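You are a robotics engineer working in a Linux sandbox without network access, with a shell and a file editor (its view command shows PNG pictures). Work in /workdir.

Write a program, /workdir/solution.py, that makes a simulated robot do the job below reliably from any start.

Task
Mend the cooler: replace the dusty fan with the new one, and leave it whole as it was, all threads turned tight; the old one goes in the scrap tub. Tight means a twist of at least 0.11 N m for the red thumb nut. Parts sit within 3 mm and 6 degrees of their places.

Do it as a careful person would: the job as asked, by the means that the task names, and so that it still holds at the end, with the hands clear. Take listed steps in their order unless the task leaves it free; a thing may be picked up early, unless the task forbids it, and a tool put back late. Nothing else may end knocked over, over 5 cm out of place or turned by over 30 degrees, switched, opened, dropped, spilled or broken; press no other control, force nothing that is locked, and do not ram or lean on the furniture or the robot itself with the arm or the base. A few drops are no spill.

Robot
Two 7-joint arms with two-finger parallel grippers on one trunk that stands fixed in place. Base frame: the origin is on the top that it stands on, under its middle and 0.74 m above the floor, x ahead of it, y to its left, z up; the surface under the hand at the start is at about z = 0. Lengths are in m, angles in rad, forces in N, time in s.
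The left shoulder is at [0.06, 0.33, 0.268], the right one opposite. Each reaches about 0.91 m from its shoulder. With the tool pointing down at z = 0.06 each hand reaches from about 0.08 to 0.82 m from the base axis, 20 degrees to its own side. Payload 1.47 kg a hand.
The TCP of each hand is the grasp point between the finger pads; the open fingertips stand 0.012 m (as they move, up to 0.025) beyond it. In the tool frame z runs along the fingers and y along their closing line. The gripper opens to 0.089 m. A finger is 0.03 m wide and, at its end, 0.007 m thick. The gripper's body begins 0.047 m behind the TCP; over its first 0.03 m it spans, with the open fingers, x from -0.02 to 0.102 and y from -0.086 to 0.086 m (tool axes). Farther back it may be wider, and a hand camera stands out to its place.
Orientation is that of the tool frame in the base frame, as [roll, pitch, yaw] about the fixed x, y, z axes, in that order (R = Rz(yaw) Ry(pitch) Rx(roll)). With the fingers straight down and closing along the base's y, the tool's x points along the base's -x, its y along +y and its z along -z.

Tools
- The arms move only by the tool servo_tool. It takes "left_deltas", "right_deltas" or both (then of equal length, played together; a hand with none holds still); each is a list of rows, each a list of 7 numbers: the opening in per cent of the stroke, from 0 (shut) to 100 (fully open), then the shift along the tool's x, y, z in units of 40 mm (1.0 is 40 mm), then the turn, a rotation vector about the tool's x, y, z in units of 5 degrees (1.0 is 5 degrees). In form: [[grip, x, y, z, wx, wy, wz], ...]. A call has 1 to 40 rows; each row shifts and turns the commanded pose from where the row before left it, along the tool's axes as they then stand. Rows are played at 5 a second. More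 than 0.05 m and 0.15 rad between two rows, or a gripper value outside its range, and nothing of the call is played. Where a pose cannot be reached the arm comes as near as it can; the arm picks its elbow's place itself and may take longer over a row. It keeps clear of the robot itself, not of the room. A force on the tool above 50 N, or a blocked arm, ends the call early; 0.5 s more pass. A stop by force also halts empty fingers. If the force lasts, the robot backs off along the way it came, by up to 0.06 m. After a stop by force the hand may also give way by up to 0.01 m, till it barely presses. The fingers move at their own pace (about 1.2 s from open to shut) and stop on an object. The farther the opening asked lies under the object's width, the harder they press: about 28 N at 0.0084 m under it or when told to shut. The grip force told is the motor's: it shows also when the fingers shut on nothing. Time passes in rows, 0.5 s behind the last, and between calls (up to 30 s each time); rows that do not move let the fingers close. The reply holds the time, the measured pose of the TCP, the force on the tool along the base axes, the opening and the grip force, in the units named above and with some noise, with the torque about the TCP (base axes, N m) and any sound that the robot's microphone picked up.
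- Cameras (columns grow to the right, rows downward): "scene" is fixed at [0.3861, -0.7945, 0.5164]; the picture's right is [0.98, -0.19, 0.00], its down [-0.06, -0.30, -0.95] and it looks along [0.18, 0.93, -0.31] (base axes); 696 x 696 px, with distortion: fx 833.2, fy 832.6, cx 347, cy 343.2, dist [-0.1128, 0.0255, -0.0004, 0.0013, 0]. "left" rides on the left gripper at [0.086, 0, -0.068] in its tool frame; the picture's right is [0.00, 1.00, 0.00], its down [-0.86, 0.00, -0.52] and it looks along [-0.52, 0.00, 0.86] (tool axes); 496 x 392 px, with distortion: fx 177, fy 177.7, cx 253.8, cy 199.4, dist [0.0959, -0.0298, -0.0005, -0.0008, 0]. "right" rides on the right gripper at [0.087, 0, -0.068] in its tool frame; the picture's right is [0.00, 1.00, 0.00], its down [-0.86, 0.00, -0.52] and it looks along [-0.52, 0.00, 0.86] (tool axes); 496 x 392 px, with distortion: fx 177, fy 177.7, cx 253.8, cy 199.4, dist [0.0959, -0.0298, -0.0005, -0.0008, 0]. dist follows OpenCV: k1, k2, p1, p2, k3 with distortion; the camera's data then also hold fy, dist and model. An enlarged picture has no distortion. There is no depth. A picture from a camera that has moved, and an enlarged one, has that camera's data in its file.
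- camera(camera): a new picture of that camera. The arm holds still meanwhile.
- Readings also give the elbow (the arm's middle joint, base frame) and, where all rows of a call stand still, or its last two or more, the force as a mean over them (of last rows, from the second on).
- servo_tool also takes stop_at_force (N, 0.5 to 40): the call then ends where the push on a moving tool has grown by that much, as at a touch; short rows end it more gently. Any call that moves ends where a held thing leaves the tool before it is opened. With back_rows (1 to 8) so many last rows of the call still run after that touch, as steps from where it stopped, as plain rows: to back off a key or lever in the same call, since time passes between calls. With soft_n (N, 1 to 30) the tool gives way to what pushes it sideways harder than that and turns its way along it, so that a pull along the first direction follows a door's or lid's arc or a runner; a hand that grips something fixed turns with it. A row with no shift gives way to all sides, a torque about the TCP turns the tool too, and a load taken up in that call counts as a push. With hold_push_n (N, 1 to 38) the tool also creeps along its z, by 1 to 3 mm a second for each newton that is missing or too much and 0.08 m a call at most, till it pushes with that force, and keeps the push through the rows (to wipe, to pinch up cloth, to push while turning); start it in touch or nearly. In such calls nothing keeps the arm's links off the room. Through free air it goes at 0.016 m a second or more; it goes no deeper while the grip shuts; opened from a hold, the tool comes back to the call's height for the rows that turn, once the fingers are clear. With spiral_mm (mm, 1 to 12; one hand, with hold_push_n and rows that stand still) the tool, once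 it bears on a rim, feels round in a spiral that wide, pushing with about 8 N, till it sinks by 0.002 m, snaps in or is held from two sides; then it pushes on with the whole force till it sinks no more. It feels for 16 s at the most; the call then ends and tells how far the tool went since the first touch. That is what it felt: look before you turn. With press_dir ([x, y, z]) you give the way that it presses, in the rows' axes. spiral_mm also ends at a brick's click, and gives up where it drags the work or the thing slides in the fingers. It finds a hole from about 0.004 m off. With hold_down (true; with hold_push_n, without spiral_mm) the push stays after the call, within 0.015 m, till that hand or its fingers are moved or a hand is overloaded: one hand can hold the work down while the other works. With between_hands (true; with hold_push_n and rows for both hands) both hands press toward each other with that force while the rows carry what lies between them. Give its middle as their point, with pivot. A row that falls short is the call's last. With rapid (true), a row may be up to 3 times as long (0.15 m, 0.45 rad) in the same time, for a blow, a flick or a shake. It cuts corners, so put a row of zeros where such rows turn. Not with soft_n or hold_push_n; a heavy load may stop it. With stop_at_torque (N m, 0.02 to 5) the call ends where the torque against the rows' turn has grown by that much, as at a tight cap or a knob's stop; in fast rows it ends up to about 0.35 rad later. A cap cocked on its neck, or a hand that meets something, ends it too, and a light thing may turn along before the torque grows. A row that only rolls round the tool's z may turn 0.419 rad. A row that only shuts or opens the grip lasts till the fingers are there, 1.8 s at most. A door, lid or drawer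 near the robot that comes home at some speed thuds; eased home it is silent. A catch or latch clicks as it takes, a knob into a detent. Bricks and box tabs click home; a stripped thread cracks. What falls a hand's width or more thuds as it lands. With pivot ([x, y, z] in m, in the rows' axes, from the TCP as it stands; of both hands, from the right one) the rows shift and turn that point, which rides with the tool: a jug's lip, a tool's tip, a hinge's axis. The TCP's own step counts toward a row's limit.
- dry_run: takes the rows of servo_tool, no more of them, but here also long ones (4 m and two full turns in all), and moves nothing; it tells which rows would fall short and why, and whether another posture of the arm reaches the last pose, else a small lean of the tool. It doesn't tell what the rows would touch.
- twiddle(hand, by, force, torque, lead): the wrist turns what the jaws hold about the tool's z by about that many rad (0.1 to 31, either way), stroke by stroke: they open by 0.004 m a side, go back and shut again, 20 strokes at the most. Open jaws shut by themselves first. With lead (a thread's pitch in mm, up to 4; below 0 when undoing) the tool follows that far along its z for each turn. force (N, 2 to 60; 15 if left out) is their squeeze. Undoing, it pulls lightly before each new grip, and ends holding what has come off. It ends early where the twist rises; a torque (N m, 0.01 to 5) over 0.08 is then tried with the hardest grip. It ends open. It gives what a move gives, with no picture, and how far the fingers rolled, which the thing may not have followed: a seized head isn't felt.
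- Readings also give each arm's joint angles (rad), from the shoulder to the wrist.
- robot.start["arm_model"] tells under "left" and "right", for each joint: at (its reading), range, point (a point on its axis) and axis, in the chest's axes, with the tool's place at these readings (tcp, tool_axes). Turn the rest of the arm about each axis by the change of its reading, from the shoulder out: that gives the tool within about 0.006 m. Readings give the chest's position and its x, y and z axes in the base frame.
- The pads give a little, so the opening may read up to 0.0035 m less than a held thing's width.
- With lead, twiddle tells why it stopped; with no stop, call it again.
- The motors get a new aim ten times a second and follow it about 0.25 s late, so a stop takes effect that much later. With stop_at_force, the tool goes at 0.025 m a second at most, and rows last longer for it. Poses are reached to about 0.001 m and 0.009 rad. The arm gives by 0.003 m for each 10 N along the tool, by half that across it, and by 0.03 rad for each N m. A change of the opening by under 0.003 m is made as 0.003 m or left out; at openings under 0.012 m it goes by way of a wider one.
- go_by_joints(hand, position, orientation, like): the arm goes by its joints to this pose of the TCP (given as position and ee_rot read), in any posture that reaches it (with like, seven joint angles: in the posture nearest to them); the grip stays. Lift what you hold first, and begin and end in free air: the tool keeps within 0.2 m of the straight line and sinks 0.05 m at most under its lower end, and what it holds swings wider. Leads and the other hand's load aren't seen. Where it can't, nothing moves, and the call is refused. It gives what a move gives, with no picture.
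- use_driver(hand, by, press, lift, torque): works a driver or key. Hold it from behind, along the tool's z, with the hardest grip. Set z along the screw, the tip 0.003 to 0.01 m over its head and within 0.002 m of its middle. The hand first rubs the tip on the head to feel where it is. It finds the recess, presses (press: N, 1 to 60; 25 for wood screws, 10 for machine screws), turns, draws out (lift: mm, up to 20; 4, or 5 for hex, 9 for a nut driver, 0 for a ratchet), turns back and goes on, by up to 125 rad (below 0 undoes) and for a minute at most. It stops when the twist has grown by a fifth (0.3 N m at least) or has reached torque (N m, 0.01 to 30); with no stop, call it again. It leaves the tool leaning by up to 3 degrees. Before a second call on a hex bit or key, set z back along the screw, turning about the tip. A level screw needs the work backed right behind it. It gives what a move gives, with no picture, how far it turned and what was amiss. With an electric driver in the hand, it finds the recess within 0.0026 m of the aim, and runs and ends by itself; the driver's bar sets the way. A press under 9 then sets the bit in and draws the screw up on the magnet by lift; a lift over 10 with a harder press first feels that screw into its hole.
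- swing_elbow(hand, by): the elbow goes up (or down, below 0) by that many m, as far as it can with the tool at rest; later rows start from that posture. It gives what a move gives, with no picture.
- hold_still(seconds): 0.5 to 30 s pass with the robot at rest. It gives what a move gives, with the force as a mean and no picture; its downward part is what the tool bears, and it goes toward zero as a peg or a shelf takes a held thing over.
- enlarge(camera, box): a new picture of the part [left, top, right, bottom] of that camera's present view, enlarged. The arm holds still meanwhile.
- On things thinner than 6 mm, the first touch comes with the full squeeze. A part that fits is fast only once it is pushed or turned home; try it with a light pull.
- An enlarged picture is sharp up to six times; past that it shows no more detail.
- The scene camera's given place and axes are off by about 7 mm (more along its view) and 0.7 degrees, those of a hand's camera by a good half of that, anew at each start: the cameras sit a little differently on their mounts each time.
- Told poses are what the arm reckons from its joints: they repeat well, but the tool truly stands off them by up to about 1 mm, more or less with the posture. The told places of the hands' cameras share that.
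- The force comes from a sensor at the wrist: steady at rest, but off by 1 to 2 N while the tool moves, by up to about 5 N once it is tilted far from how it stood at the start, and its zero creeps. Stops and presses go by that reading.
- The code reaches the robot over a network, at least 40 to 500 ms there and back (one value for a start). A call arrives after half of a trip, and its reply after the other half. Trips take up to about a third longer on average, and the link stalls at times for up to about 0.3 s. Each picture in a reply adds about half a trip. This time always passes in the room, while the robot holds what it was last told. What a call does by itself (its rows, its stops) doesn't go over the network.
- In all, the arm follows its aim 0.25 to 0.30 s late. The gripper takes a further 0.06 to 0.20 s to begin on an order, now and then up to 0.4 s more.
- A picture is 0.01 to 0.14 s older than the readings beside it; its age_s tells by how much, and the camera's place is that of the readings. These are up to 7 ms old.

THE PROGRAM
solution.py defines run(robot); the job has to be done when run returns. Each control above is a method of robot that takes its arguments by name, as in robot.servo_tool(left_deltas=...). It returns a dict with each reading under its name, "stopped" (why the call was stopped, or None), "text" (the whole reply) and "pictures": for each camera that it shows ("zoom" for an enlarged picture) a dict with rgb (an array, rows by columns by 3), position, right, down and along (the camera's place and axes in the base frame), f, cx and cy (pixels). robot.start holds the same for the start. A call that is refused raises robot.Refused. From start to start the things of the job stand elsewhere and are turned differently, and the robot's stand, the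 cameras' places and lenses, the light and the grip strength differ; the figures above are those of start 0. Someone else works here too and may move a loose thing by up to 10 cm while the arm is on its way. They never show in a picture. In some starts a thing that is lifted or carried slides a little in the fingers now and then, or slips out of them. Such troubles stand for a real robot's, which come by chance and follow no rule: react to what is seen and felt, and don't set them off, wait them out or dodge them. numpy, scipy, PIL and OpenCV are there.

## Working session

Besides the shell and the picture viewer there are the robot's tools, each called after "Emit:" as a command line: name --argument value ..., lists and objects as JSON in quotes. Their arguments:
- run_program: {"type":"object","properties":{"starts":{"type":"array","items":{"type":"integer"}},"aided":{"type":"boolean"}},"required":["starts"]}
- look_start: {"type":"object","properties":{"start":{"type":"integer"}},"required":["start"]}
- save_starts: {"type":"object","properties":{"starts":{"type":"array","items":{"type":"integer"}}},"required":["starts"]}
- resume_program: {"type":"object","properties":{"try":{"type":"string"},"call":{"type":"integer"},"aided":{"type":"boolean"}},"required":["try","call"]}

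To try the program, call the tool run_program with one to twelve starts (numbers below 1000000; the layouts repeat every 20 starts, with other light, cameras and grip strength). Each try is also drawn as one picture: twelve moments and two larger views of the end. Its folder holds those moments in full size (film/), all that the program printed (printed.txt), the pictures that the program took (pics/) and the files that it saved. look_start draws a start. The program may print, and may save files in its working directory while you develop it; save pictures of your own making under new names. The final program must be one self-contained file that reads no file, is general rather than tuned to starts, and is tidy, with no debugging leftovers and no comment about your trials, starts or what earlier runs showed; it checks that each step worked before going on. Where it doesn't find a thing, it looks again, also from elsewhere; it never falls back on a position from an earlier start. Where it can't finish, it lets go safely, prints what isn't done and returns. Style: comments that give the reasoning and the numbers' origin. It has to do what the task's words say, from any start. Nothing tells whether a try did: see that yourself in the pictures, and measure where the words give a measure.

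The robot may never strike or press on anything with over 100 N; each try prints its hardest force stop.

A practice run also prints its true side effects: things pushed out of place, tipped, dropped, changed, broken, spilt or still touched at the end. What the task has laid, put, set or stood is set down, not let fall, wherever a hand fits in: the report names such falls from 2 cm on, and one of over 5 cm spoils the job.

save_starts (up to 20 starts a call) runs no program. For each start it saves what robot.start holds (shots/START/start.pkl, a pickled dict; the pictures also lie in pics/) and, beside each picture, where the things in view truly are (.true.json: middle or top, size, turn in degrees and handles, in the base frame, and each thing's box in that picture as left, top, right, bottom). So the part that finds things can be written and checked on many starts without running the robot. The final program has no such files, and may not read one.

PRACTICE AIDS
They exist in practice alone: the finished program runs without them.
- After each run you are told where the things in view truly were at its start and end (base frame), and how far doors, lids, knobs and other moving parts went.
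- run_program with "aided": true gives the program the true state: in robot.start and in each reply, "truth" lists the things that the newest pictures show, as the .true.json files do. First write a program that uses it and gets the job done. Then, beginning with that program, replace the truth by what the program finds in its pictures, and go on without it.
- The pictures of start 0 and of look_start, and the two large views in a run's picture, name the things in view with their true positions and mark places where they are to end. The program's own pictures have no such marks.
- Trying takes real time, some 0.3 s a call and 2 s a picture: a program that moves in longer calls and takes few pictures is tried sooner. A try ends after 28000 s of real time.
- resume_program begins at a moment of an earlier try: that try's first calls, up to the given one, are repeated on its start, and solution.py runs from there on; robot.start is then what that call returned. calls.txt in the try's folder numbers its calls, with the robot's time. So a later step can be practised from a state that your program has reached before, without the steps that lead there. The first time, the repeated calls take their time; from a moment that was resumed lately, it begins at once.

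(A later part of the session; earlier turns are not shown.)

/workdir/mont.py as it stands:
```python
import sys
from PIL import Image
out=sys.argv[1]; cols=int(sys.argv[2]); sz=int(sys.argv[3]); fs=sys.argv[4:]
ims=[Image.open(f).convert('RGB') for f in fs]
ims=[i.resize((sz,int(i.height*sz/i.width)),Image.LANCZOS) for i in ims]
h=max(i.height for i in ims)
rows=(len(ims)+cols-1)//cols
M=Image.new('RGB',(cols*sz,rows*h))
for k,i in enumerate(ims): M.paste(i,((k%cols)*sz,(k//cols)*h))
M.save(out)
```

```bash
cd /workdir/runs/004_start2; grep -v "err mm" printed.txt | sed 's/pics=\[\]//; s/M=\[[^]]*\]//' | cut -c1-250
```

```text
go         t=2.6 p=[ 0.349  -0.25    0.3205] rot=[179.79   0.   179.91] F=[0.1, -0.1, -0.1]  w=0.0887 g=0.1 j7=-2.887 stop=None 
           t=2.6 p=[0.372  0.5382 0.3618] rot=[-180.02    0.    179.91] F=[0.0, 0.0, 0.0]  w=0.0887 g=0.1 j7=2.435 stop=None 
go         t=5.8 p=[0.4197 0.2498 0.2997] rot=[-179.91   -0.11   89.78] F=[-0.1, -0.3, 0.0]  w=0.0887 g=0.0 j7=1.571 stop=None 
go         t=9.1 p=[0.3806 0.1997 0.1999] rot=[-179.91   -0.11    0.29] F=[0.2, -0.3, 0.3]  w=0.0887 g=0.1 j7=0.223 stop=None 
go         t=11.1 p=[0.38   0.1993 0.0598] rot=[179.91  -0.11 -45.49] F=[-0.3, 0.0, 0.1]  w=0.0887 g=0.0 j7=-0.454 stop=None 
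zero       t=12.2 p=[0.3803 0.1996 0.0602] rot=[-179.97   -0.23  -45.32] F=[0.1, -0.1, 0.1]  w=0.0887 g=0.1 j7=-0.452 stop=None 
zero       t=13.2 p=[0.3803 0.1996 0.0601] rot=[179.91  -0.23 -45.32] F=[-0.1, -0.2, 0.1]  w=0.0887 g=0.1 j7=-0.452 stop=None 
zero       t=14.3 p=[0.3803 0.1996 0.0601] rot=[179.91  -0.23 -45.32] F=[0.1, 0.0, 0.1]  w=0.0887 g=0.1 j7=-0.452 stop=None 
zero       t=15.3 p=[0.3803 0.1996 0.0601] rot=[179.91  -0.23 -45.32] F=[0.0, -0.1, 0.2]  w=0.0887 g=0.0 j7=-0.452 stop=None 
still      t=16.9 p=[0.3803 0.1996 0.0601] rot=[179.91  -0.23 -45.32] F=[0.0, 0.0, 0.1]  w=0.0887 g=0.0 j7=-0.452 stop=None 
still      t=18.6 p=[0.3803 0.1996 0.0601] rot=[179.91  -0.23 -45.32] F=[0.0, -0.1, 0.2]  w=0.0887 g=0.0 j7=-0.452 stop=None 
x.5        t=19.4 p=[0.3803 0.1996 0.0601] rot=[179.91  -0.23 -45.32] F=[0.1, 0.0, 0.1]  w=0.0887 g=0.1 j7=-0.452 stop=None 
x.5        t=20.2 p=[0.3812 0.1993 0.0604] rot=[179.91  -0.23 -45.32] F=[-0.3, -0.1, 0.0]  w=0.0887 g=0.1 j7=-0.45 stop=None 
x.5        t=21.1 p=[0.3811 0.1993 0.0603] rot=[179.91  -0.23 -45.32] F=[-0.2, -0.2, 0.1]  w=0.0887 g=0.1 j7=-0.45 stop=None 
x.5        t=21.9 p=[0.3819 0.1979 0.0603] rot=[-179.97   -0.23  -45.32] F=[-0.1, -0.4, -0.1]  w=0.0887 g=0.0 j7=-0.447 stop=None 
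x.5        t=22.8 p=[0.3817 0.1981 0.0601] rot=[179.91  -0.23 -45.32] F=[-0.1, -0.4, 0.0]  w=0.0887 g=0.1 j7=-0.447 stop=None 
y-.3       t=23.6 p=[0.3818 0.1981 0.0601] rot=[179.91  -0.23 -45.32] F=[-0.2, -0.3, -0.1]  w=0.0887 g=0.0 j7=-0.447 stop=None 
y-.3       t=24.4 p=[0.3818 0.1981 0.0601] rot=[179.91  -0.23 -45.32] F=[-0.2, -0.3, -0.1]  w=0.0887 g=0.0 j7=-0.447 stop=None 
y-.3       t=25.2 p=[0.3818 0.1981 0.0601] rot=[179.91  -0.23 -45.32] F=[0.0, -0.2, 0.0]  w=0.0887 g=0.2 j7=-0.447 stop=None 
y-.3       t=26.1 p=[0.3832 0.1993 0.0602] rot=[179.91  -0.23 -45.32] F=[0.0, 0.0, -0.1]  w=0.0887 g=0.1 j7=-0.449 stop=None 
y-.3       t=27.0 p=[0.3831 0.1993 0.0602] rot=[179.91  -0.23 -45.32] F=[0.1, -0.1, -0.1]  w=0.0887 g=0.1 j7=-0.449 stop=None 
rz.5       t=27.8 p=[0.3831 0.1993 0.0602] rot=[179.91  -0.23 -45.78] F=[0.0, -0.2, -0.1]  w=0.0887 g=0.0 j7=-0.457 stop=None 
rz.5       t=28.6 p=[0.3831 0.1993 0.0601] rot=[-180.02   -0.17  -46.29] F=[-0.1, -0.2, -0.2]  w=0.0887 g=0.0 j7=-0.466 stop=None 
rz.5       t=29.5 p=[0.3831 0.1993 0.0601] rot=[179.91  -0.17 -46.81] F=[-0.1, -0.1, 0.0]  w=0.0887 g=0.0 j7=-0.475 stop=None 
rz.5       t=30.3 p=[0.3831 0.1992 0.0601] rot=[-180.02   -0.17  -47.27] F=[-0.2, -0.2, 0.1]  w=0.0887 g=0.1 j7=-0.483 stop=None 
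go         t=31.2 p=[0.3801 0.1998 0.0597] rot=[179.91  -0.11 -44.69] F=[0.1, -0.2, 0.0]  w=0.0887 g=0.0 j7=-0.44 stop=None 
go         t=32.0 p=[0.3803 0.1996 0.0608] rot=[179.91  -0.23 -45.21] F=[-0.3, -0.1, 0.2]  w=0.0887 g=0.1 j7=-0.45 stop=None 
go         t=32.9 p=[0.3797 0.2009 0.0596] rot=[-179.91    0.52  -45.09] F=[0.0, -0.3, 0.1]  w=0.0887 g=0.1 j7=-0.435 stop=None 
go         t=33.7 p=[0.3793 0.1999 0.06  ] rot=[179.91  -0.11 -45.21] F=[0.0, 0.0, 0.0]  w=0.0887 g=0.1 j7=-0.45 stop=None 
go         t=34.6 p=[0.3798 0.1998 0.0605] rot=[179.91  -0.17 -44.69] F=[0.0, -0.1, 0.0]  w=0.0887 g=0.0 j7=-0.442 stop=None 
jaws       t=35.4 p=[0.381  0.1996 0.0603] rot=[179.91  -0.17 -44.69] F=[0.0, -0.1, 0.1]  w=0.0887 g=0.1 j7=-0.442 stop=None 
go         t=36.3 p=[0.3798 0.1994 0.0396] rot=[-179.68    0.17  -45.21] F=[0.1, 0.0, 0.0]  w=0.0887 g=0.0 j7=-0.389 stop=None 
go         t=41.2 p=[0.3798 0.2006 0.0203] rot=[179.97  -0.17 -44.69] F=[0.1, -0.2, 0.4]  w=0.0887 g=0.0 j7=-0.351 stop=stopped in row 22 (left hand): the force on the tool changed by as much as was asked; the commanded pose now lies on the row's lin
still      t=42.3 p=[0.3797 0.2006 0.0203] rot=[179.97  -0.17 -44.69] F=[0.0, -0.2, 0.3]  w=0.0887 g=0.0 j7=-0.353 stop=None 
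go         t=43.3 p=[0.3798 0.1996 0.0452] rot=[-180.02   -0.11  -45.21] F=[0.1, 0.1, -0.1]  w=0.0887 g=0.0 j7=-0.422 stop=None 
jaws       t=44.6 p=[0.38   0.1998 0.0451] rot=[179.91  -0.11 -45.21] F=[0.0, 0.1, -0.1]  w=0.0749 g=0.1 j7=-0.422 stop=None 
go         t=45.4 p=[0.3802 0.1997 0.0393] rot=[179.91  -0.11 -45.21] F=[-0.1, -0.1, 0.0]  w=0.0749 g=0.0 j7=-0.408 stop=None 
go         t=49.5 p=[0.3797 0.2    0.0254] rot=[-179.91    0.11  -44.86] F=[-0.3, 0.2, 1.4]  w=0.0752 g=0.4 j7=-0.36 stop=stopped in row 17 (left hand): the force on the tool changed by as much as was asked; the commanded pose now lies on the row's l
still      t=50.6 p=[0.3797 0.2    0.0254] rot=[-179.91    0.11  -44.86] F=[-0.3, 0.4, 1.2]  w=0.0752 g=0.6 j7=-0.36 stop=None 
go         t=51.5 p=[0.3798 0.1992 0.0448] rot=[-179.79    0.    -44.81] F=[-0.1, -0.1, -0.1]  w=0.0749 g=0.1 j7=-0.403 stop=None 
jaws       t=52.7 p=[0.3798 0.1992 0.0447] rot=[-179.79    0.11  -44.81] F=[0.0, -0.1, -0.1]  w=0.068 g=0.1 j7=-0.403 stop=None 
go         t=53.5 p=[0.3801 0.2003 0.0406] rot=[179.68  -0.23 -44.92] F=[0.1, 0.1, 0.2]  w=0.068 g=0.1 j7=-0.417 stop=None 
go         t=57.1 p=[0.3806 0.2009 0.0275] rot=[179.79  -0.23 -44.92] F=[-0.1, 0.1, 0.7]  w=0.068 g=0.1 j7=-0.384 stop=stopped in row 15 (left hand): the force on the tool changed by as much as was asked; the commanded pose now lies on the row's line
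still      t=58.2 p=[0.3805 0.2008 0.0275] rot=[179.79  -0.23 -44.92] F=[0.1, 0.2, 0.6]  w=0.068 g=0.4 j7=-0.382 stop=None 
go         t=59.0 p=[0.3796 0.1991 0.0446] rot=[-179.74    0.11  -44.92] F=[0.0, -0.1, 0.1]  w=0.068 g=0.1 j7=-0.4 stop=None 
jaws       t=60.1 p=[0.3798 0.1992 0.0445] rot=[-179.97    0.52  -44.92] F=[-0.2, 0.2, 0.0]  w=0.0599 g=0.1 j7=-0.401 stop=None 
go         t=60.9 p=[0.38   0.2005 0.0402] rot=[-179.79    0.11  -45.38] F=[-0.2, -0.2, 0.1]  w=0.0599 g=0.1 j7=-0.401 stop=None 
go         t=64.2 p=[0.3803 0.2005 0.0292] rot=[180.02   0.   -45.21] F=[0.2, 0.3, 1.6]  w=0.0599 g=0.1 j7=-0.382 stop=stopped in row 13 (left hand): the force on the tool changed by as much as was asked; the commanded pose now lies on the row's line
still      t=65.3 p=[0.3802 0.2005 0.0292] rot=[180.02   0.   -45.21] F=[0.7, 0.3, 1.8]  w=0.0599 g=0.3 j7=-0.382 stop=None 
go         t=66.1 p=[0.3795 0.1997 0.0448] rot=[180.02   0.   -45.21] F=[-0.1, -0.2, -0.1]  w=0.0599 g=0.0 j7=-0.417 stop=None 
jaws       t=67.5 p=[0.3798 0.1996 0.0449] rot=[-179.97    0.    -44.69] F=[-0.1, -0.1, 0.1]  w=0.04 g=0.1 j7=-0.408 stop=None 
go         t=68.4 p=[0.3801 0.2006 0.0394] rot=[180.02   0.   -45.21] F=[-0.2, -0.1, 0.4]  w=0.04 g=0.1 j7=-0.408 stop=None 
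go         t=71.1 p=[0.3803 0.2004 0.0323] rot=[180.02   0.   -45.21] F=[-0.2, -0.2, 0.6]  w=0.04 g=0.1 j7=-0.391 stop=stopped in row 10 (left hand): the force on the tool changed by as much as was asked; the commanded pose now lies on the row's line
still      t=72.2 p=[0.3803 0.2004 0.0323] rot=[180.02  -0.11 -45.21] F=[-0.1, -0.1, 0.5]  w=0.04 g=0.0 j7=-0.389 stop=None 
go         t=73.0 p=[0.3794 0.1998 0.045 ] rot=[180.02  -0.11 -45.21] F=[-0.1, -0.1, -0.1]  w=0.04 g=0.1 j7=-0.419 stop=None 
jaws       t=74.2 p=[0.3795 0.1998 0.0448] rot=[-180.02   -0.11  -44.92] F=[-0.3, -0.1, 0.0]  w=0.0268 g=0.0 j7=-0.414 stop=None 
go         t=75.1 p=[0.3799 0.2006 0.04  ] rot=[-180.02    0.    -44.92] F=[-0.3, -0.2, 0.2]  w=0.0268 g=0.0 j7=-0.405 stop=None 
go         t=77.4 p=[0.3805 0.2004 0.0333] rot=[-180.02    0.    -44.92] F=[-0.3, 0.3, 0.2]  w=0.0268 g=0.0 j7=-0.387 stop=stopped in row 9 (left hand): the force on the tool changed by as much as was asked; the commanded pose now lies on the row's l
still      t=78.5 p=[0.3805 0.2004 0.0333] rot=[-180.02   -0.11  -44.92] F=[-0.3, 0.1, 0.2]  w=0.0268 g=0.2 j7=-0.387 stop=None 
go         t=79.4 p=[0.3796 0.1997 0.0444] rot=[-180.02   -0.11  -44.98] F=[-0.2, -0.1, 0.0]  w=0.0268 g=0.0 j7=-0.412 stop=None 
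jaws       t=80.7 p=[0.3796 0.1998 0.0443] rot=[-180.02   -0.11  -44.98] F=[-0.2, -0.2, -0.1]  w=0.0187 g=0.1 j7=-0.412 stop=None 
go         t=81.5 p=[0.3802 0.2008 0.0405] rot=[179.79   0.34 -44.98] F=[0.0, -0.2, 0.0]  w=0.0187 g=0.1 j7=-0.408 stop=None 
go         t=84.1 p=[0.3804 0.2004 0.0333] rot=[179.79   0.34 -44.98] F=[-0.5, 0.0, 0.8]  w=0.0187 g=0.0 j7=-0.391 stop=stopped in row 10 (left hand): the force on the tool changed by as much as was asked; the commanded pose now lies on the row's lin
still      t=85.2 p=[0.3805 0.2004 0.0333] rot=[179.79   0.34 -44.98] F=[-0.3, 0.1, 0.6]  w=0.0187 g=0.1 j7=-0.391 stop=None 
go         t=86.0 p=[0.379  0.1996 0.0452] rot=[-179.91   -0.11  -45.03] F=[-0.4, -0.1, -0.4]  w=0.0187 g=0.0 j7=-0.415 stop=None 
jaws       t=87.2 p=[0.3793 0.1993 0.0454] rot=[-179.91   -0.11  -45.03] F=[0.0, -0.2, -0.1]  w=0.0 g=22.8 j7=-0.414 stop=None 
go         t=88.1 p=[0.3806 0.2    0.0401] rot=[-179.91   -0.11  -45.03] F=[0.0, -0.4, 0.0]  w=0.0 g=22.8 j7=-0.403 stop=None 
go         t=90.6 p=[0.3805 0.2006 0.0325] rot=[-179.91   -0.11  -45.03] F=[-0.1, 0.3, 0.4]  w=0.0 g=22.0 j7=-0.386 stop=stopped in row 10 (left hand): the force on the tool changed by as much as was asked; the commanded pose now lies on the row's li
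still      t=91.8 p=[0.3805 0.2005 0.0325] rot=[-179.91   -0.11  -45.03] F=[-0.2, 0.3, 0.2]  w=0.0 g=22.4 j7=-0.386 stop=None 
go         t=92.6 p=[0.3795 0.1996 0.0445] rot=[-179.91   -0.11  -44.92] F=[-0.6, 0.3, 0.1]  w=0.0 g=22.7 j7=-0.414 stop=None 
```

```bash
cd /workdir; cat > dev/base.py <<'EOF'
import numpy as np, pickle, cv2
from scipy.spatial.transform import Rotation as Rot
np.set_printoptions(precision=4, suppress=True, linewidth=200)
def down(yaw): return Rot.from_euler('xyz',[np.pi,0,yaw]).as_matrix()
def reach(w): return float(np.interp(w,[0,.019,.027,.04,.06,.068,.075,.0887],[.0245,.0253,.0253,.0243,.0212,.0195,.0174,.0123]))
class Arm:
    def __init__(s, robot, hand):
        s.r=robot; s.h=hand; s.last=robot.start; s.grip=100; s.log=[]; s.truth=robot.start.get('truth')
        if hand+'_position' not in s.last: s.last=robot.hold_still(seconds=0.5)
        if s.last[hand+'_gripper_force']>3: s.grip=0
        else: s.grip=min(100,s.last[hand+'_gripper_width']/0.0887*100)
        s.sync()
    def sync(s): s.cp,s.cR=s.p,s.R
    def take(s, rep, tag=''):
        if s.h+'_position' in rep: s.last=rep
        if rep.get('truth'): s.truth=rep['truth']
        l=s.last
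        extra=[x for x in rep['text'].split('\n') if not x.startswith(('left_','right_','chest','time_s','left joints','right joints'))]
        print(f"{tag:7s} t={l['time_s']:.1f} p={s.p} r={np.degrees(l[s.h+'_ee_rot']).round(1)} F={l[s.h+'_contact_force']} M={l[s.h+'_moment']} w={l[s.h+'_gripper_width']} g={l[s.h+'_gripper_force']}", *extra)
        return rep
    @property
    def p(s): return np.array(s.last[s.h+'_position'])
    @property
    def w(s): return s.last[s.h+'_gripper_width']
    @property
    def R(s): return Rot.from_euler('xyz',s.last[s.h+'_ee_rot']).as_matrix()
    @property
    def yaw(s): return np.arctan2(s.R[1,0],s.R[0,0])
    def rows(s,p,R,step=0.03,rstep=0.13,grip=None,turn=None):
        g=s.grip if grip is None else grip
        p0,R0=s.cp,s.cR
        rv=Rot.from_matrix(R0.T@R).as_rotvec()
        n=int(max(1,np.ceil(np.linalg.norm(p-p0)/step),np.ceil(np.linalg.norm(rv)/rstep)))
        out=[];Rk=R0
        for k in range(n):
            out.append([g,*(Rk.T@(p-p0)/n/0.04),*(np.degrees(rv/n)/5)])
            Rk=Rk@Rot.from_rotvec(rv/n).as_matrix()
        return [[float(v) for v in r] for r in out]
    def servo(s,rows,tag='',**kw):
        s.grip=rows[-1][0]
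        for r in rows:
            s.cp=s.cp+s.cR@np.array(r[1:4])*0.04; s.cR=s.cR@Rot.from_rotvec(np.radians(np.array(r[4:])*5)).as_matrix()
        rep=s.take(s.r.servo_tool(**{s.h+'_deltas':rows},**kw),tag)
        if rep['stopped'] or 'hold_push_n' in kw or 'soft_n' in kw: s.cp=np.array([*s.cp[:2],s.p[2]])
        if np.linalg.norm(s.cp-s.p)>0.003: s.sync()
        return rep
    def go(s,p,yaw,step=0.03,grip=None,tag='go',**kw):
        rows=s.rows(np.array(p,float),down(yaw),step,grip=grip)
        while len(rows)>40:
            rep=s.servo(rows[:40],tag,**kw)
            if rep['stopped']: return rep
            rows=s.rows(np.array(p,float),down(yaw),step,grip=grip)
        return s.servo(rows,tag,**kw)
    def fine(s,p,yaw,tol=0.0003):
        for k in range(4):
            e=np.array(p)-s.p; er=Rot.from_matrix(down(yaw)@s.R.T).as_rotvec()
            if np.linalg.norm(e[:2])<tol and abs(e[2])<0.0006 and abs(er[2])<0.004: break
            s.servo(s.rows(s.cp+e*0.8,Rot.from_rotvec(er*0.7).as_matrix()@s.cR),'fine')
    def jaws(s,w,tag='jaws'):
        return s.servo([[float(np.clip(w/0.0887*100,0,100)),0,0,0,0,0,0]],tag)
    def twiddle(s,**kw):
        rep=s.take(s.r.twiddle(hand=s.h,**kw),'twid'); s.sync()
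        s.grip=0 if rep[s.h+'_gripper_force']>3 else s.w/0.0887*100
        return rep
    def zoom(s,box):
        r=s.r.enlarge(camera=s.h,box=[int(b) for b in box])
        if r.get('truth'): s.truth=r['truth']
        return r
    def show(s,*names,cam='scene'):
        s.truth=s.r.camera(camera=cam)['truth']
        for n in names:
            for t in thing(s.truth,n): print('    TRUE',n,t.get('centre'),t.get('yaw'),t.get('tilt'),t.get('foot_top_z'))
def things(tr): return tr
def thing(tr,name): return [t for t in things(tr) if t['name']==name]
def szoom(robot,p,size=116):
    c=robot.start['pictures'].get('scene') if 'pictures' in robot.start else None
    c=c or robot.camera(camera='scene')['pictures']['scene']
    d=np.array(p)-c['position']; u=c['cx']+c['f']*(d@c['right'])/(d@c['along']); v=c['cy']+c['f']*(d@c['down'])/(d@c['along'])
    return robot.enlarge(camera='scene',box=[int(u-size/2),int(v-size/2),int(u+size/2),int(v+size/2)])
EOF
cat > dev/e3.py <<'EOF'
def run(robot):
    L=Arm(robot,'left'); Rr=Arm(robot,'right')
    tr=robot.start['truth']
    g=thing(tr,'white finger guard')[0]; c=np.array(g['centre']); yaw=np.radians(g['yaw'])
    Rr.go([0.35,-0.25,0.32],np.pi)
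    L.take(Rr.last)
    L.go([c[0],c[1],0.3],np.radians(90))
    y=yaw-np.pi/2
    n=np.array(thing(tr,'red thumb nut')[0]['centre'])
    L.go([n[0],n[1],0.16],y,grip=35)
    L.go([n[0],n[1],0.1235],y)
    L.fine([n[0],n[1],0.1235],y)
    L.jaws(0.017)
    L.zoom([190,220,320,350])
    szoom(robot,n)
    for k in range(3):
        r=L.twiddle(by=-6.28,lead=-0.7,force=20)
        print(r['text'] if k==0 else '')
        L.show('red thumb nut','dummy load')
        szoom(robot,n)
        if L.grip==0: break
EOF
cat dev/base.py dev/e3.py > solution.py
cat > lastrun.sh <<'EOF'
#!/bin/bash
ls -d /workdir/runs/* | sort | tail -${1:-1}
EOF
chmod +x lastrun.sh
```

```text
(no output)
```

Emit:
run_program --starts '[2]' --aided true

```text
start 2: the program ran to its end; ended at 107 s after 20 calls; force stops 0; side effects: none; picture: runs/005_start2/film.png
truly, at the start (base frame, m): dummy load middle [0.52, 0.274, 0.053], turned 53.0 degrees; new fan middle [0.44, 0.09, 0.021], turned -172.0 degrees; blue dust filter middle [0.517, 0.276, 0.082], turned 53.0 degrees; white finger guard middle [0.517, 0.276, 0.09], turned 53.0 degrees; red thumb nut middle [0.522, 0.241, 0.1], turned 53.0 degrees; red thumb nut middle [0.513, 0.311, 0.1], turned 53.0 degrees; dusty fan middle [0.517, 0.276, 0.066], turned 53.0 degrees; scrap tub top [0.705, 0.418, 0.012], turned 44.0 degrees; cooler leaflet middle [0.328, 0.517, 0.133], turned 50.0 degrees; cooler project board middle [0.544, 0.289, 0.004], turned 44.0 degrees
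truly, at the end (base frame, m): dummy load middle [0.52, 0.274, 0.053], turned 53.0 degrees; new fan middle [0.44, 0.09, 0.021], turned -172.0 degrees; blue dust filter middle [0.517, 0.276, 0.083], turned 53.0 degrees; white finger guard middle [0.517, 0.276, 0.09], turned 53.0 degrees; red thumb nut middle [0.522, 0.241, 0.102], turned 52.0 degrees; red thumb nut middle [0.513, 0.311, 0.1], turned 53.0 degrees; dusty fan middle [0.517, 0.276, 0.066], turned 53.0 degrees; scrap tub top [0.705, 0.418, 0.012], turned 44.0 degrees; cooler project board middle [0.544, 0.289, 0.004], turned 44.0 degrees; scrap tub middle [0.705, 0.418, 0.022], turned 44.0 degrees; cooler leaflet middle [0.328, 0.517, 0.133], turned 50.0 degrees
] w=0.0317 g=0.0
fine    t=12.1 p=[0.5219 0.2416 0.1238] r=[-179.8    0.1  -36.9] F=[-0.1, 0.1, 0.2] M=[-0.02, -0.03, 0.0] w=0.0317 g=0.1
fine    t=13.0 p=[0.522  0.2407 0.1235] r=[179.7  -0.2 -37.5] F=[-0.1, -0.3, 0.2] M=[0.05, -0.02, 0.0] w=0.0317 g=0.2
fine    t=13.8 p=[0.5221 0.2414 0.1236] r=[-179.8    0.1  -36.9] F=[0.1, -0.1, -0.1] M=[0.01, 0.02, 0.0] w=0.0317 g=0.0
fine    t=14.6 p=[0.5219 0.2406 0.1236] r=[-179.8    0.1  -36.9] F=[0.2, 0.0, 0.1] M=[0.0, 0.03, 0.0] w=0.0317 g=0.0
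jaws    t=16.1 p=[0.522  0.2405 0.1236] r=[180.   -0.1 -37. ] F=[0.0, 0.0, 0.1] M=[-0.01, 0.01, 0.0] w=0.0187 g=18.2
twid    t=40.0 p=[0.5222 0.2402 0.1241] r=[179.7   0.  142.8] F=[-0.1, -0.3, 0.1] M=[0.04, -0.01, 0.0] w=0.0284 g=0.1 fingers rolled: -6.283 strokes: 3
time_s: 40.0
left_position: [0.5222, 0.2402, 0.1241]
left_ee_rot: [3.136, 0.0, 2.492]
left_contact_force: [-0.1, -0.3, 0.1]
left_mean force: [-0.03, -0.31, 0.13]
left_moment: [0.04, -0.01, 0.0]
left_gripper_width: 0.0284
left_gripper_force: 0.1
left_joint angles: [-0.035, 0.143, 0.234, 2.192, -0.052, 0.808, 2.724]
left_elbow: [0.1529, 0.3212, 0.5511]
right_position: [0.3495, -0.2498, 0.3207]
right_ee_rot: [-3.141, -0.002, 3.14]
right_contact_force: [0.3, -0.1, -0.1]
right_mean force: [0.27, 0.02, -0.19]
right_moment: [0.01, 0.04, 0.01]
right_gripper_width: 0.0887
right_gripper_force: 0.0
right_joint angles: [0.239, -0.613, 0.023, 2.321, 0.014, 1.433, -2.885]
right_elbow: [-0.0621, -0.359, 0.5381]
chest position: [-0.0, -0.0001, 0.268]
chest axes: [[1.0, 0.0, 0.0], [0.0, 1.0, 0.0], [0.0, 0.0, 1.0]]
fingers rolled: -6.283
strokes: 3
    TRUE red thumb nut [0.522, 0.241, 0.101] 53.0 0 [0.095, 0.107]
    TRUE red thumb nut [0.513, 0.311, 0.1] 53.0 0 [0.094, 0.106]
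    TRUE dummy load [0.52, 0.274, 0.053] 53.0 0 [0.008, 0.098]
twid    t=73.0 p=[0.522  0.24   0.1245] r=[179.8  -0.1 142.8] F=[0.0, -0.2, -0.1] M=[0.04, 0.0, -0.01] w=0.0284 g=0.0 fingers rolled: -6.283 strokes: 3

    TRUE red thumb nut [0.522, 0.241, 0.101] 52.0 0 [0.095, 0.107]
    TRUE red thumb nut [0.513, 0.311, 0.1] 53.0 0 [0.094, 0.106]
    TRUE dummy load [0.52, 0.274, 0.053] 53.0 0 [0.008, 0.098]
twid    t=106.3 p=[0.5219 0.2402 0.125 ] r=[-179.8   -0.2  142.4] F=[-0.1, -0.1, -0.2] M=[0.0, -0.01, 0.0] w=0.0284 g=0.0 fingers rolled: -6.283 strokes: 3

    TRUE red thumb nut [0.522, 0.241, 0.102] 52.0 0 [0.096, 0.108]
    TRUE red thumb nut [0.513, 0.311, 0.1] 53.0 0 [0.094, 0.106]
    TRUE dummy load [0.52, 0.274, 0.053] 53.0 0 [0.008, 0.098]
```

```bash
cd $(/workdir/lastrun.sh); cat printed.txt | cut -c1-450; cd pics; python3 /workdir/mont.py /workdir/view/a.png 3 496 *zoom.png
```

```text
go      t=2.8 p=[ 0.3495 -0.2498  0.3205] r=[179.9   0.  179.9] F=[0.2, 0.1, -0.2] M=[-0.01, 0.03, 0.0] w=0.0887 g=0.0
        t=2.8 p=[0.3721 0.538  0.3618] r=[-180.     0.   179.9] F=[-0.1, -0.1, 0.0] M=[0.02, -0.02, 0.0] w=0.0887 g=0.1
go      t=6.0 p=[0.517  0.2754 0.3003] r=[179.9  -0.1  89.7] F=[0.1, -0.1, 0.3] M=[0.01, 0.01, 0.0] w=0.0887 g=0.2
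go      t=10.2 p=[0.5217 0.2408 0.1595] r=[-179.8    0.1  -37.1] F=[-0.1, -0.2, 0.0] M=[0.03, -0.02, 0.0] w=0.0317 g=0.0
go      t=11.3 p=[0.5219 0.2406 0.1223] r=[-179.9    0.1  -36.9] F=[0.1, 0.0, 0.1] M=[0.01, 0.01, 0.0] w=0.0317 g=0.0
fine    t=12.1 p=[0.5219 0.2416 0.1238] r=[-179.8    0.1  -36.9] F=[-0.1, 0.1, 0.2] M=[-0.02, -0.03, 0.0] w=0.0317 g=0.1
fine    t=13.0 p=[0.522  0.2407 0.1235] r=[179.7  -0.2 -37.5] F=[-0.1, -0.3, 0.2] M=[0.05, -0.02, 0.0] w=0.0317 g=0.2
fine    t=13.8 p=[0.5221 0.2414 0.1236] r=[-179.8    0.1  -36.9] F=[0.1, -0.1, -0.1] M=[0.01, 0.02, 0.0] w=0.0317 g=0.0
fine    t=14.6 p=[0.5219 0.2406 0.1236] r=[-179.8    0.1  -36.9] F=[0.2, 0.0, 0.1] M=[0.0, 0.03, 0.0] w=0.0317 g=0.0
jaws    t=16.1 p=[0.522  0.2405 0.1236] r=[180.   -0.1 -37. ] F=[0.0, 0.0, 0.1] M=[-0.01, 0.01, 0.0] w=0.0187 g=18.2
twid    t=40.0 p=[0.5222 0.2402 0.1241] r=[179.7   0.  142.8] F=[-0.1, -0.3, 0.1] M=[0.04, -0.01, 0.0] w=0.0284 g=0.1 fingers rolled: -6.283 strokes: 3
time_s: 40.0
left_position: [0.5222, 0.2402, 0.1241]
left_ee_rot: [3.136, 0.0, 2.492]
left_contact_force: [-0.1, -0.3, 0.1]
left_mean force: [-0.03, -0.31, 0.13]
left_moment: [0.04, -0.01, 0.0]
left_gripper_width: 0.0284
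left_gripper_force: 0.1
left_joint angles: [-0.035, 0.143, 0.234, 2.192, -0.052, 0.808, 2.724]
left_elbow: [0.1529, 0.3212, 0.5511]
right_position: [0.3495, -0.2498, 0.3207]
right_ee_rot: [-3.141, -0.002, 3.14]
right_contact_force: [0.3, -0.1, -0.1]
right_mean force: [0.27, 0.02, -0.19]
right_moment: [0.01, 0.04, 0.01]
right_gripper_width: 0.0887
right_gripper_force: 0.0
right_joint angles: [0.239, -0.613, 0.023, 2.321, 0.014, 1.433, -2.885]
right_elbow: [-0.0621, -0.359, 0.5381]
chest position: [-0.0, -0.0001, 0.268]
chest axes: [[1.0, 0.0, 0.0], [0.0, 1.0, 0.0], [0.0, 0.0, 1.0]]
fingers rolled: -6.283
strokes: 3
    TRUE red thumb nut [0.522, 0.241, 0.101] 53.0 0 [0.095, 0.107]
    TRUE red thumb nut [0.513, 0.311, 0.1] 53.0 0 [0.094, 0.106]
    TRUE dummy load [0.52, 0.274, 0.053] 53.0 0 [0.008, 0.098]
twid    t=73.0 p=[0.522  0.24   0.1245] r=[179.8  -0.1 142.8] F=[0.0, -0.2, -0.1] M=[0.04, 0.0, -0.01] w=0.0284 g=0.0 fingers rolled: -6.283 strokes: 3

    TRUE red thumb nut [0.522, 0.241, 0.101] 52.0 0 [0.095, 0.107]
    TRUE red thumb nut [0.513, 0.311, 0.1] 53.0 0 [0.094, 0.106]
    TRUE dummy load [0.52, 0.274, 0.053] 53.0 0 [0.008, 0.098]
twid    t=106.3 p=[0.5219 0.2402 0.125 ] r=[-179.8   -0.2  142.4] F=[-0.1, -0.1, -0.2] M=[0.0, -0.01, 0.0] w=0.0284 g=0.0 fingers rolled: -6.283 strokes: 3

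    TRUE red thumb nut [0.522, 0.241, 0.102] 52.0 0 [0.096, 0.108]
    TRUE red thumb nut [0.513, 0.311, 0.1] 53.0 0 [0.094, 0.106]
    TRUE dummy load [0.52, 0.274, 0.053] 53.0 0 [0.008, 0.098]
```

View /workdir/view/a.png

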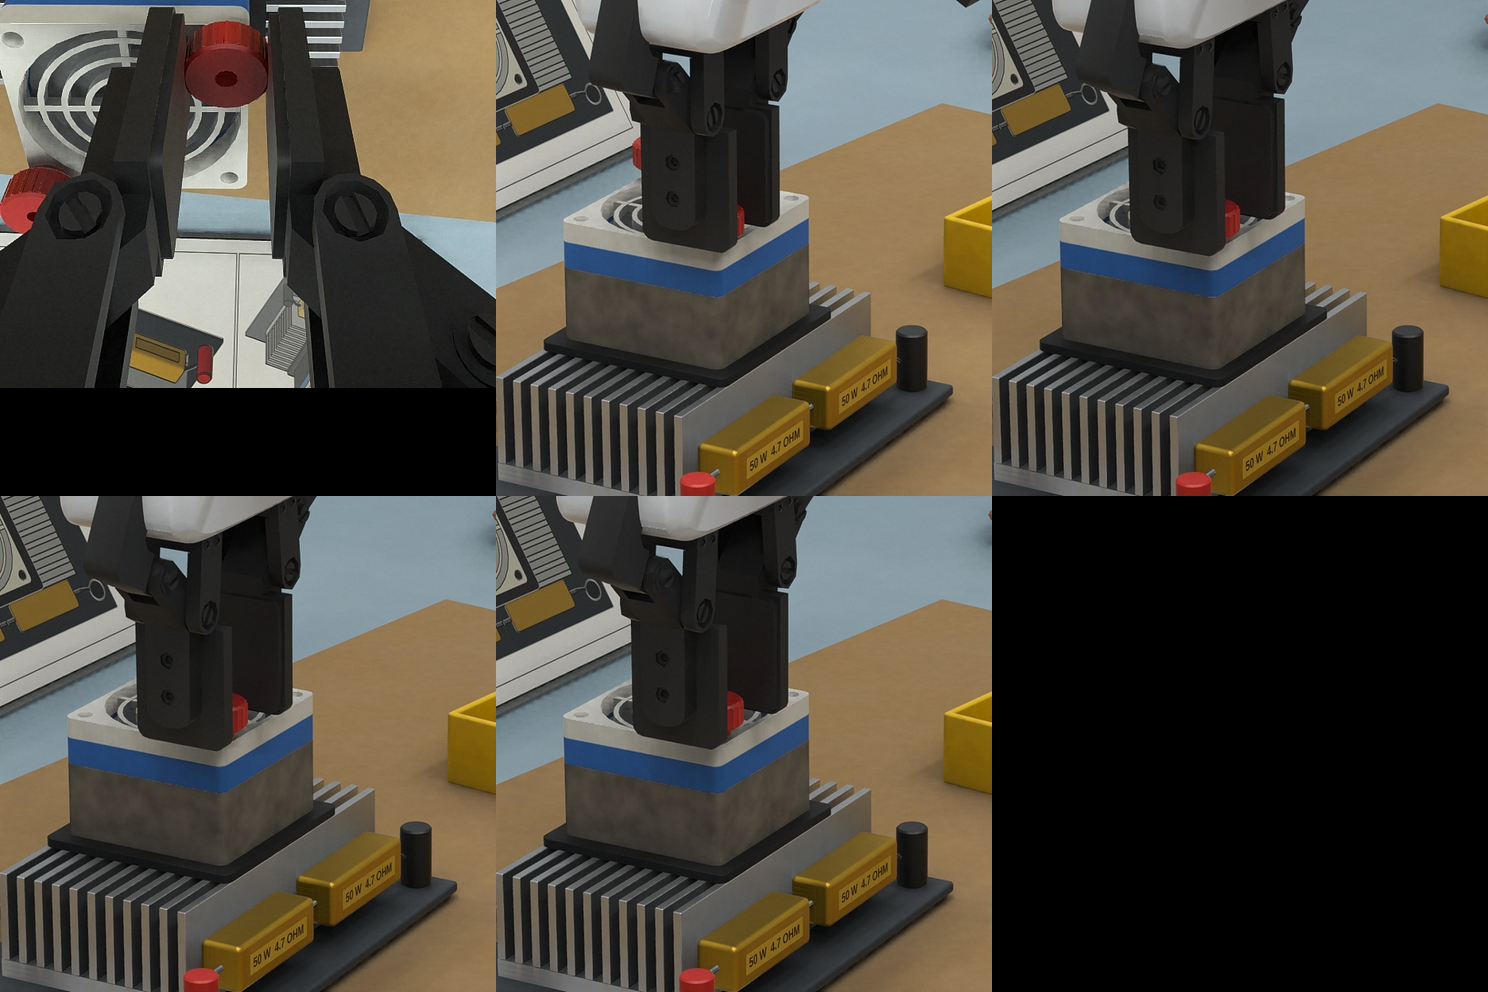

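```bash
cd /workdir; cat > dev/e4.py <<'EOF'
def run(robot):
    L=Arm(robot,'left')
    n=np.array([0.522,0.241,0.1])
    for k in range(3):
        r=L.twiddle(by=-25,lead=-0.7,force=20)
        L.show('red thumb nut','dummy load')
        szoom(robot,n)
        if L.grip==0: break
    L.zoom([190,220,320,350])
    L.go(L.cp+[0,0,0.02],L.yaw,step=0.005)
    L.zoom([190,220,320,350])
    szoom(robot,n)
    L.show('red thumb nut','dummy load')
EOF
cat dev/base.py dev/e4.py > solution.py
```

```text
(no output)
```

Emit:
resume_program --try "005_start2" --call 20 --aided true

```text
start 2: the program ran to its end; ended at 166 s after 10 calls; force stops 0; side effects: load nut is still touched; picture: runs/006_start2/film.png
truly, at the start (base frame, m): dummy load middle [0.52, 0.274, 0.053], turned 53.0 degrees; new fan middle [0.44, 0.09, 0.021], turned -172.0 degrees; blue dust filter middle [0.517, 0.276, 0.082], turned 53.0 degrees; white finger guard middle [0.517, 0.276, 0.09], turned 53.0 degrees; red thumb nut middle [0.522, 0.241, 0.1], turned 53.0 degrees; red thumb nut middle [0.513, 0.311, 0.1], turned 53.0 degrees; dusty fan middle [0.517, 0.276, 0.066], turned 53.0 degrees; scrap tub top [0.705, 0.418, 0.012], turned 44.0 degrees; cooler leaflet middle [0.328, 0.517, 0.133], turned 50.0 degrees; cooler project board middle [0.544, 0.289, 0.004], turned 44.0 degrees
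truly, at the end (base frame, m): dummy load middle [0.52, 0.274, 0.053], turned 53.0 degrees; new fan middle [0.44, 0.09, 0.021], turned -172.0 degrees; blue dust filter middle [0.517, 0.275, 0.083], turned 53.0 degrees; white finger guard middle [0.517, 0.275, 0.09], turned 53.0 degrees; red thumb nut middle [0.521, 0.241, 0.129], turned 51.0 degrees; red thumb nut middle [0.513, 0.31, 0.1], turned 53.0 degrees; dusty fan middle [0.517, 0.275, 0.066], turned 53.0 degrees; scrap tub top [0.705, 0.418, 0.012], turned 44.0 degrees; cooler project board middle [0.544, 0.289, 0.004], turned 44.0 degrees; scrap tub middle [0.705, 0.418, 0.022], turned 44.0 degrees; cooler leaflet middle [0.328, 0.517, 0.133], turned 50.0 degrees
twid    t=163.1 p=[0.5225 0.2389 0.131 ] r=[-179.7    0.2  142.1] F=[-0.1, 0.1, 0.0] M=[-0.02, -0.01, 0.0] w=0.0187 g=27.9 fingers rolled: -12.566 strokes: 5 stopped: it has come off its thread and is still held
    TRUE red thumb nut [0.521, 0.24, 0.109] 51.0 0 [0.103, 0.115]
    TRUE red thumb nut [0.513, 0.31, 0.1] 53.0 0 [0.094, 0.106]
    TRUE dummy load [0.52, 0.274, 0.053] 53.0 0 [0.008, 0.098]
go      t=165.3 p=[0.5224 0.2393 0.1513] r=[179.8   0.1 142.1] F=[0.0, -0.2, 0.1] M=[0.02, 0.0, 0.0] w=0.0187 g=28.3
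    TRUE red thumb nut [0.521, 0.241, 0.129] 51.0 0 [0.123, 0.135]
    TRUE red thumb nut [0.513, 0.31, 0.1] 53.0 0 [0.094, 0.106]
    TRUE dummy load [0.52, 0.274, 0.053] 53.0 0 [0.008, 0.098]
```

```bash
cd /workdir; cat > dev/e5.py <<'EOF'
def run(robot):
    L=Arm(robot,'left')
    B=np.array([0.544,0.289]); a=np.radians(44); U=np.array([np.cos(a),np.sin(a)]); V=np.array([-U[1],U[0]])
    spot=lambda u,v: B+u*U+v*V
    y=np.radians(53-90)
    c=np.array([0.517,0.2755])
    def put(xy,z,w,yaw=y):
        L.go([*L.cp[:2],0.17],L.yaw)
        L.go([*xy,0.17],yaw)
        L.go([*xy,z+0.006],yaw)
        L.go([*xy,z-0.004],yaw,step=0.001,stop_at_force=2)
        L.jaws(w)
        L.go([*xy,0.07],yaw)
        L.go([*(xy-0.06*np.array([np.cos(yaw),np.sin(yaw)])),0.07],yaw)
        L.zoom([170,40,340,210])
        L.go([*xy,0.17],yaw)
    L.go([*L.cp[:2],0.17],np.radians(50))
    put(spot(-0.17,0.03),0.008+0.0045+0.0253,0.035)
    n=np.array([0.513,0.3105])
    L.go([*n,0.17],y); L.go([*n,0.1235],y); L.jaws(0.017)
    for k in range(3):
        r=L.twiddle(by=-31,lead=-0.7,force=20)
        if L.grip==0: break
    L.go([*L.cp[:2],0.17],L.yaw)
    L.go([*L.cp[:2],0.17],np.radians(50))
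    put(spot(-0.17,0.09),0.008+0.0045+0.0253,0.035)
    def look(z):
        L.go([*c,0.17],y,grip=85)
        L.go([*(c-0.06*np.array([np.cos(y),np.sin(y)])),0.14],y)
        L.zoom([170,40,340,210])
        L.go([*c,0.15],y)
        L.zoom([190,150,320,280])
        szoom(robot,[*c,0.08])
    for name,tip,bot,xy in (('white finger guard',0.089,0.087,spot(-0.27,0.09)),('blue dust filter',0.0805,0.078,spot(0.10,-0.10)),('dusty fan',0.066,0.053,np.array([0.705,0.418]))):
        look(0)
        L.go([*c,tip+0.0212],y)
        L.jaws(0.057)
        L.zoom([170,190,340,360])
        L.go([*c,0.16],y,step=0.003,stop_at_force=10)
        L.zoom([170,190,340,360])
        L.show(name,'dummy load')
        put(xy,(0.012 if 'fan' in name else 0.008)+tip-bot+0.0212,0.07,yaw=np.radians(44-90) if 'fan' in name else y)
    look(0)
    L.go([*c,0.3],y)
    robot.camera(camera='left')
    L.show('dusty fan','dummy load')
EOF
cat dev/base.py dev/e5.py > solution.py
```

```text
(no output)
```

Emit:
resume_program --try "006_start2" --call 30 --aided true

```text
start 2: the program ran to its end; ended at 426 s after 98 calls; force stops 0; side effects: none; picture: runs/007_start2/film.png
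truly, at the start (base frame, m): dummy load middle [0.52, 0.274, 0.053], turned 53.0 degrees; new fan middle [0.44, 0.09, 0.021], turned -172.0 degrees; blue dust filter middle [0.517, 0.276, 0.082], turned 53.0 degrees; white finger guard middle [0.517, 0.276, 0.09], turned 53.0 degrees; red thumb nut middle [0.522, 0.241, 0.1], turned 53.0 degrees; red thumb nut middle [0.513, 0.311, 0.1], turned 53.0 degrees; dusty fan middle [0.517, 0.276, 0.066], turned 53.0 degrees; scrap tub top [0.705, 0.418, 0.012], turned 44.0 degrees; cooler leaflet middle [0.328, 0.517, 0.133], turned 50.0 degrees; cooler project board middle [0.544, 0.289, 0.004], turned 44.0 degrees
truly, at the end (base frame, m): dummy load middle [0.52, 0.274, 0.053], turned 53.0 degrees; new fan middle [0.44, 0.09, 0.021], turned -172.0 degrees; blue dust filter middle [0.687, 0.287, 0.013], turned 53.0 degrees; white finger guard middle [0.288, 0.166, 0.012], turned 53.0 degrees; red thumb nut middle [0.402, 0.192, 0.014], turned -128.0 degrees; red thumb nut middle [0.359, 0.236, 0.014], turned -128.0 degrees; dusty fan middle [0.705, 0.418, 0.025], turned 44.0 degrees; scrap tub top [0.705, 0.418, 0.012], turned 44.0 degrees; cooler project board middle [0.544, 0.289, 0.004], turned 44.0 degrees; scrap tub middle [0.705, 0.418, 0.022], turned 44.0 degrees; cooler leaflet middle [0.328, 0.517, 0.133], turned 50.0 degrees

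go      t=395.0 p=[0.469  0.312  0.1392] r=[-179.9   -0.2  -36.7] F=[0.0, 0.1, 0.0] M=[-0.02, 0.0, -0.01] w=0.0756 g=0.1
go      t=396.4 p=[0.5168 0.2753 0.1487] r=[179.9   0.  -36.9] F=[-0.2, 0.1, -0.3] M=[-0.04, -0.03, -0.01] w=0.0756 g=0.0
go      t=398.0 p=[0.5174 0.2764 0.0868] r=[180.    0.  -36.9] F=[0.2, 0.0, 0.0] M=[-0.01, 0.02, -0.01] w=0.0756 g=0.2
jaws    t=399.9 p=[0.5171 0.276  0.0868] r=[180.   -0.1 -37. ] F=[-0.1, -0.4, 0.0] M=[0.01, -0.01, -0.02] w=0.0599 g=17.2
go      t=405.8 p=[0.5166 0.276  0.1593] r=[180.   -0.1 -37. ] F=[-0.1, 0.2, -0.7] M=[-0.03, -0.02, -0.02] w=0.0599 g=16.3
    TRUE dusty fan [0.517, 0.276, 0.138] 53.0 0 [0.126, 0.151]
    TRUE dummy load [0.52, 0.274, 0.053] 53.0 0 [0.008, 0.098]
go      t=407.0 p=[0.5168 0.2759 0.1698] r=[180.   -0.1 -37. ] F=[0.0, -0.1, -0.7] M=[0.01, -0.01, -0.01] w=0.0599 g=16.2
go      t=409.2 p=[0.7052 0.4186 0.1699] r=[-180.    -0.3  -46. ] F=[0.2, 0.2, -0.1] M=[-0.04, 0.0, -0.01] w=0.0599 g=16.5
go      t=410.9 p=[0.7046 0.4181 0.051 ] r=[-180.    -0.2  -45.9] F=[-0.3, 0.2, -0.7] M=[-0.04, -0.05, -0.01] w=0.0599 g=17.1
go      t=413.6 p=[0.7052 0.4181 0.0457] r=[-179.9   -0.2  -45.9] F=[0.1, -0.3, 0.2] M=[0.07, -0.01, -0.01] w=0.0599 g=16.5 stopped in row 11 (left hand): the force on the tool changed by as much as was asked; the commanded pose now lies on the row's line, as far along as the tool got
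jaws    t=414.9 p=[0.7052 0.4181 0.0457] r=[-179.9   -0.2  -45.9] F=[0.0, -0.1, -0.2] M=[0.01, -0.01, -0.01] w=0.0697 g=0.0
go      t=415.9 p=[0.7045 0.4183 0.0706] r=[-179.9   -0.2  -45.9] F=[0.2, 0.3, 0.0] M=[-0.05, 0.02, -0.02] w=0.0697 g=0.0
go      t=416.9 p=[0.663  0.4605 0.0698] r=[-179.9   -0.3  -46. ] F=[0.0, -0.3, -0.2] M=[0.02, -0.01, -0.01] w=0.0697 g=0.1
go      t=418.6 p=[0.705  0.4182 0.1701] r=[-179.9   -0.2  -46. ] F=[0.1, 0.3, 0.4] M=[-0.05, 0.01, -0.01] w=0.0697 g=0.1
go      t=421.0 p=[0.5167 0.2757 0.1696] r=[-179.8   -0.1  -37.2] F=[-0.2, 0.2, -0.4] M=[-0.04, -0.04, -0.02] w=0.0756 g=0.0
go      t=422.2 p=[0.4691 0.3113 0.1398] r=[-179.8   -0.2  -36.8] F=[0.0, 0.3, -0.1] M=[-0.04, 0.0, -0.01] w=0.0756 g=0.0
go      t=423.7 p=[0.5169 0.2751 0.1498] r=[-179.9    0.   -36.8] F=[0.1, 0.1, 0.1] M=[-0.03, 0.0, -0.02] w=0.0756 g=0.0
go      t=425.9 p=[0.5168 0.2755 0.2993] r=[-179.9    0.   -36.8] F=[0.1, 0.1, -0.3] M=[-0.04, 0.01, -0.02] w=0.0756 g=0.0
    TRUE dusty fan [0.705, 0.418, 0.025] 44.0 0 [0.012, 0.037]
    TRUE dummy load [0.52, 0.274, 0.053] 53.0 0 [0.008, 0.098]
```

```bash
cd $(/workdir/lastrun.sh); grep -v "^go" printed.txt | cut -c1-250; grep stopped printed.txt | cut -c1-150; cd pics; ls *zoom.png | wc -l;  python3 /workdir/mont.py /workdir/view/a.png 5 400 *zoom.png
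```

```text
jaws    t=178.8 p=[0.401  0.1919 0.0363] r=[180.    0.1 -36.7] F=[0.0, -0.1, 0.0] M=[0.01, 0.01, 0.0] w=0.0344 g=0.0
jaws    t=186.6 p=[0.5124 0.3101 0.1233] r=[179.9   0.2 -36.8] F=[-0.3, -0.2, 0.0] M=[-0.01, -0.03, 0.0] w=0.0187 g=18.3
twid    t=249.6 p=[0.5128 0.3099 0.1251] r=[-179.8    0.1  153. ] F=[0.0, 0.0, 0.0] M=[-0.01, -0.01, -0.01] w=0.0288 g=0.0 fingers rolled: -15.882 strokes: 6
twid    t=319.5 p=[0.513  0.3093 0.1321] r=[179.7   0.6 152.9] F=[0.0, 0.4, -0.3] M=[-0.06, -0.01, -0.01] w=0.0187 g=27.9 fingers rolled: -15.708 strokes: 6 stopped: it has come off its thread and is still held
jaws    t=332.9 p=[0.3588 0.2355 0.0375] r=[-180.     0.   -36.8] F=[-0.2, 0.0, 0.1] M=[-0.01, -0.04, -0.01] w=0.0347 g=0.1
jaws    t=346.3 p=[0.5159 0.2754 0.1106] r=[180.    0.1 -36.9] F=[0.0, 0.2, 0.2] M=[-0.03, -0.01, 0.0] w=0.0605 g=17.0
    TRUE white finger guard [0.517, 0.275, 0.14] 53.0 0 [0.137, 0.144]
    TRUE dummy load [0.52, 0.274, 0.053] 53.0 0 [0.008, 0.098]
jaws    t=359.9 p=[0.2874 0.1665 0.0315] r=[180.    0.1 -36.9] F=[0.0, 0.3, -0.2] M=[-0.04, -0.01, -0.01] w=0.0697 g=0.0
jaws    t=372.9 p=[0.5164 0.2758 0.1025] r=[179.9   0.1 -36.8] F=[-0.2, 0.1, 0.3] M=[-0.03, -0.05, -0.01] w=0.0599 g=17.0
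    TRUE blue dust filter [0.518, 0.275, 0.14] 53.0 0 [0.136, 0.145]
    TRUE dummy load [0.52, 0.274, 0.053] 53.0 0 [0.008, 0.098]
jaws    t=386.0 p=[0.6854 0.2871 0.0321] r=[180.   -0.1 -36.8] F=[-0.2, 0.0, 0.0] M=[-0.01, -0.03, -0.01] w=0.0697 g=0.1
jaws    t=399.9 p=[0.5171 0.276  0.0868] r=[180.   -0.1 -37. ] F=[-0.1, -0.4, 0.0] M=[0.01, -0.01, -0.02] w=0.0599 g=17.2
    TRUE dusty fan [0.517, 0.276, 0.138] 53.0 0 [0.126, 0.151]
    TRUE dummy load [0.52, 0.274, 0.053] 53.0 0 [0.008, 0.098]
jaws    t=414.9 p=[0.7052 0.4181 0.0457] r=[-179.9   -0.2  -45.9] F=[0.0, -0.1, -0.2] M=[0.01, -0.01, -0.01] w=0.0697 g=0.0
    TRUE dusty fan [0.705, 0.418, 0.025] 44.0 0 [0.012, 0.037]
    TRUE dummy load [0.52, 0.274, 0.053] 53.0 0 [0.008, 0.098]
go      t=177.6 p=[0.401  0.1919 0.0364] r=[180.    0.1 -36.7] F=[0.2, -0.1, 0.3] M=[0.01, 0.03, 0.0] w=0.0187 g=27.3 stopped in row 10 (left hand): t
twid    t=319.5 p=[0.513  0.3093 0.1321] r=[179.7   0.6 152.9] F=[0.0, 0.4, -0.3] M=[-0.06, -0.01, -0.01] w=0.0187 g=27.9 fingers rolled: -15.708 stro
go      t=331.6 p=[0.3589 0.2355 0.0375] r=[-180.     0.   -36.8] F=[-0.1, 0.0, 0.4] M=[-0.01, -0.04, -0.01] w=0.0187 g=28.4 stopped in row 7 (left ha
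go      t=358.6 p=[0.2874 0.1664 0.0316] r=[180.    0.1 -36.9] F=[0.0, 0.1, 0.1] M=[-0.05, 0.0, 0.0] w=0.0599 g=16.1 stopped in row 7 (left hand): the
go      t=384.7 p=[0.6854 0.2871 0.0322] r=[180.   -0.1 -36.8] F=[-0.2, 0.0, 0.4] M=[-0.01, -0.01, -0.01] w=0.0599 g=16.7 stopped in row 8 (left hand)
go      t=413.6 p=[0.7052 0.4181 0.0457] r=[-179.9   -0.2  -45.9] F=[0.1, -0.3, 0.2] M=[0.07, -0.01, -0.01] w=0.0599 g=16.5 stopped in row 11 (left ha
23
```

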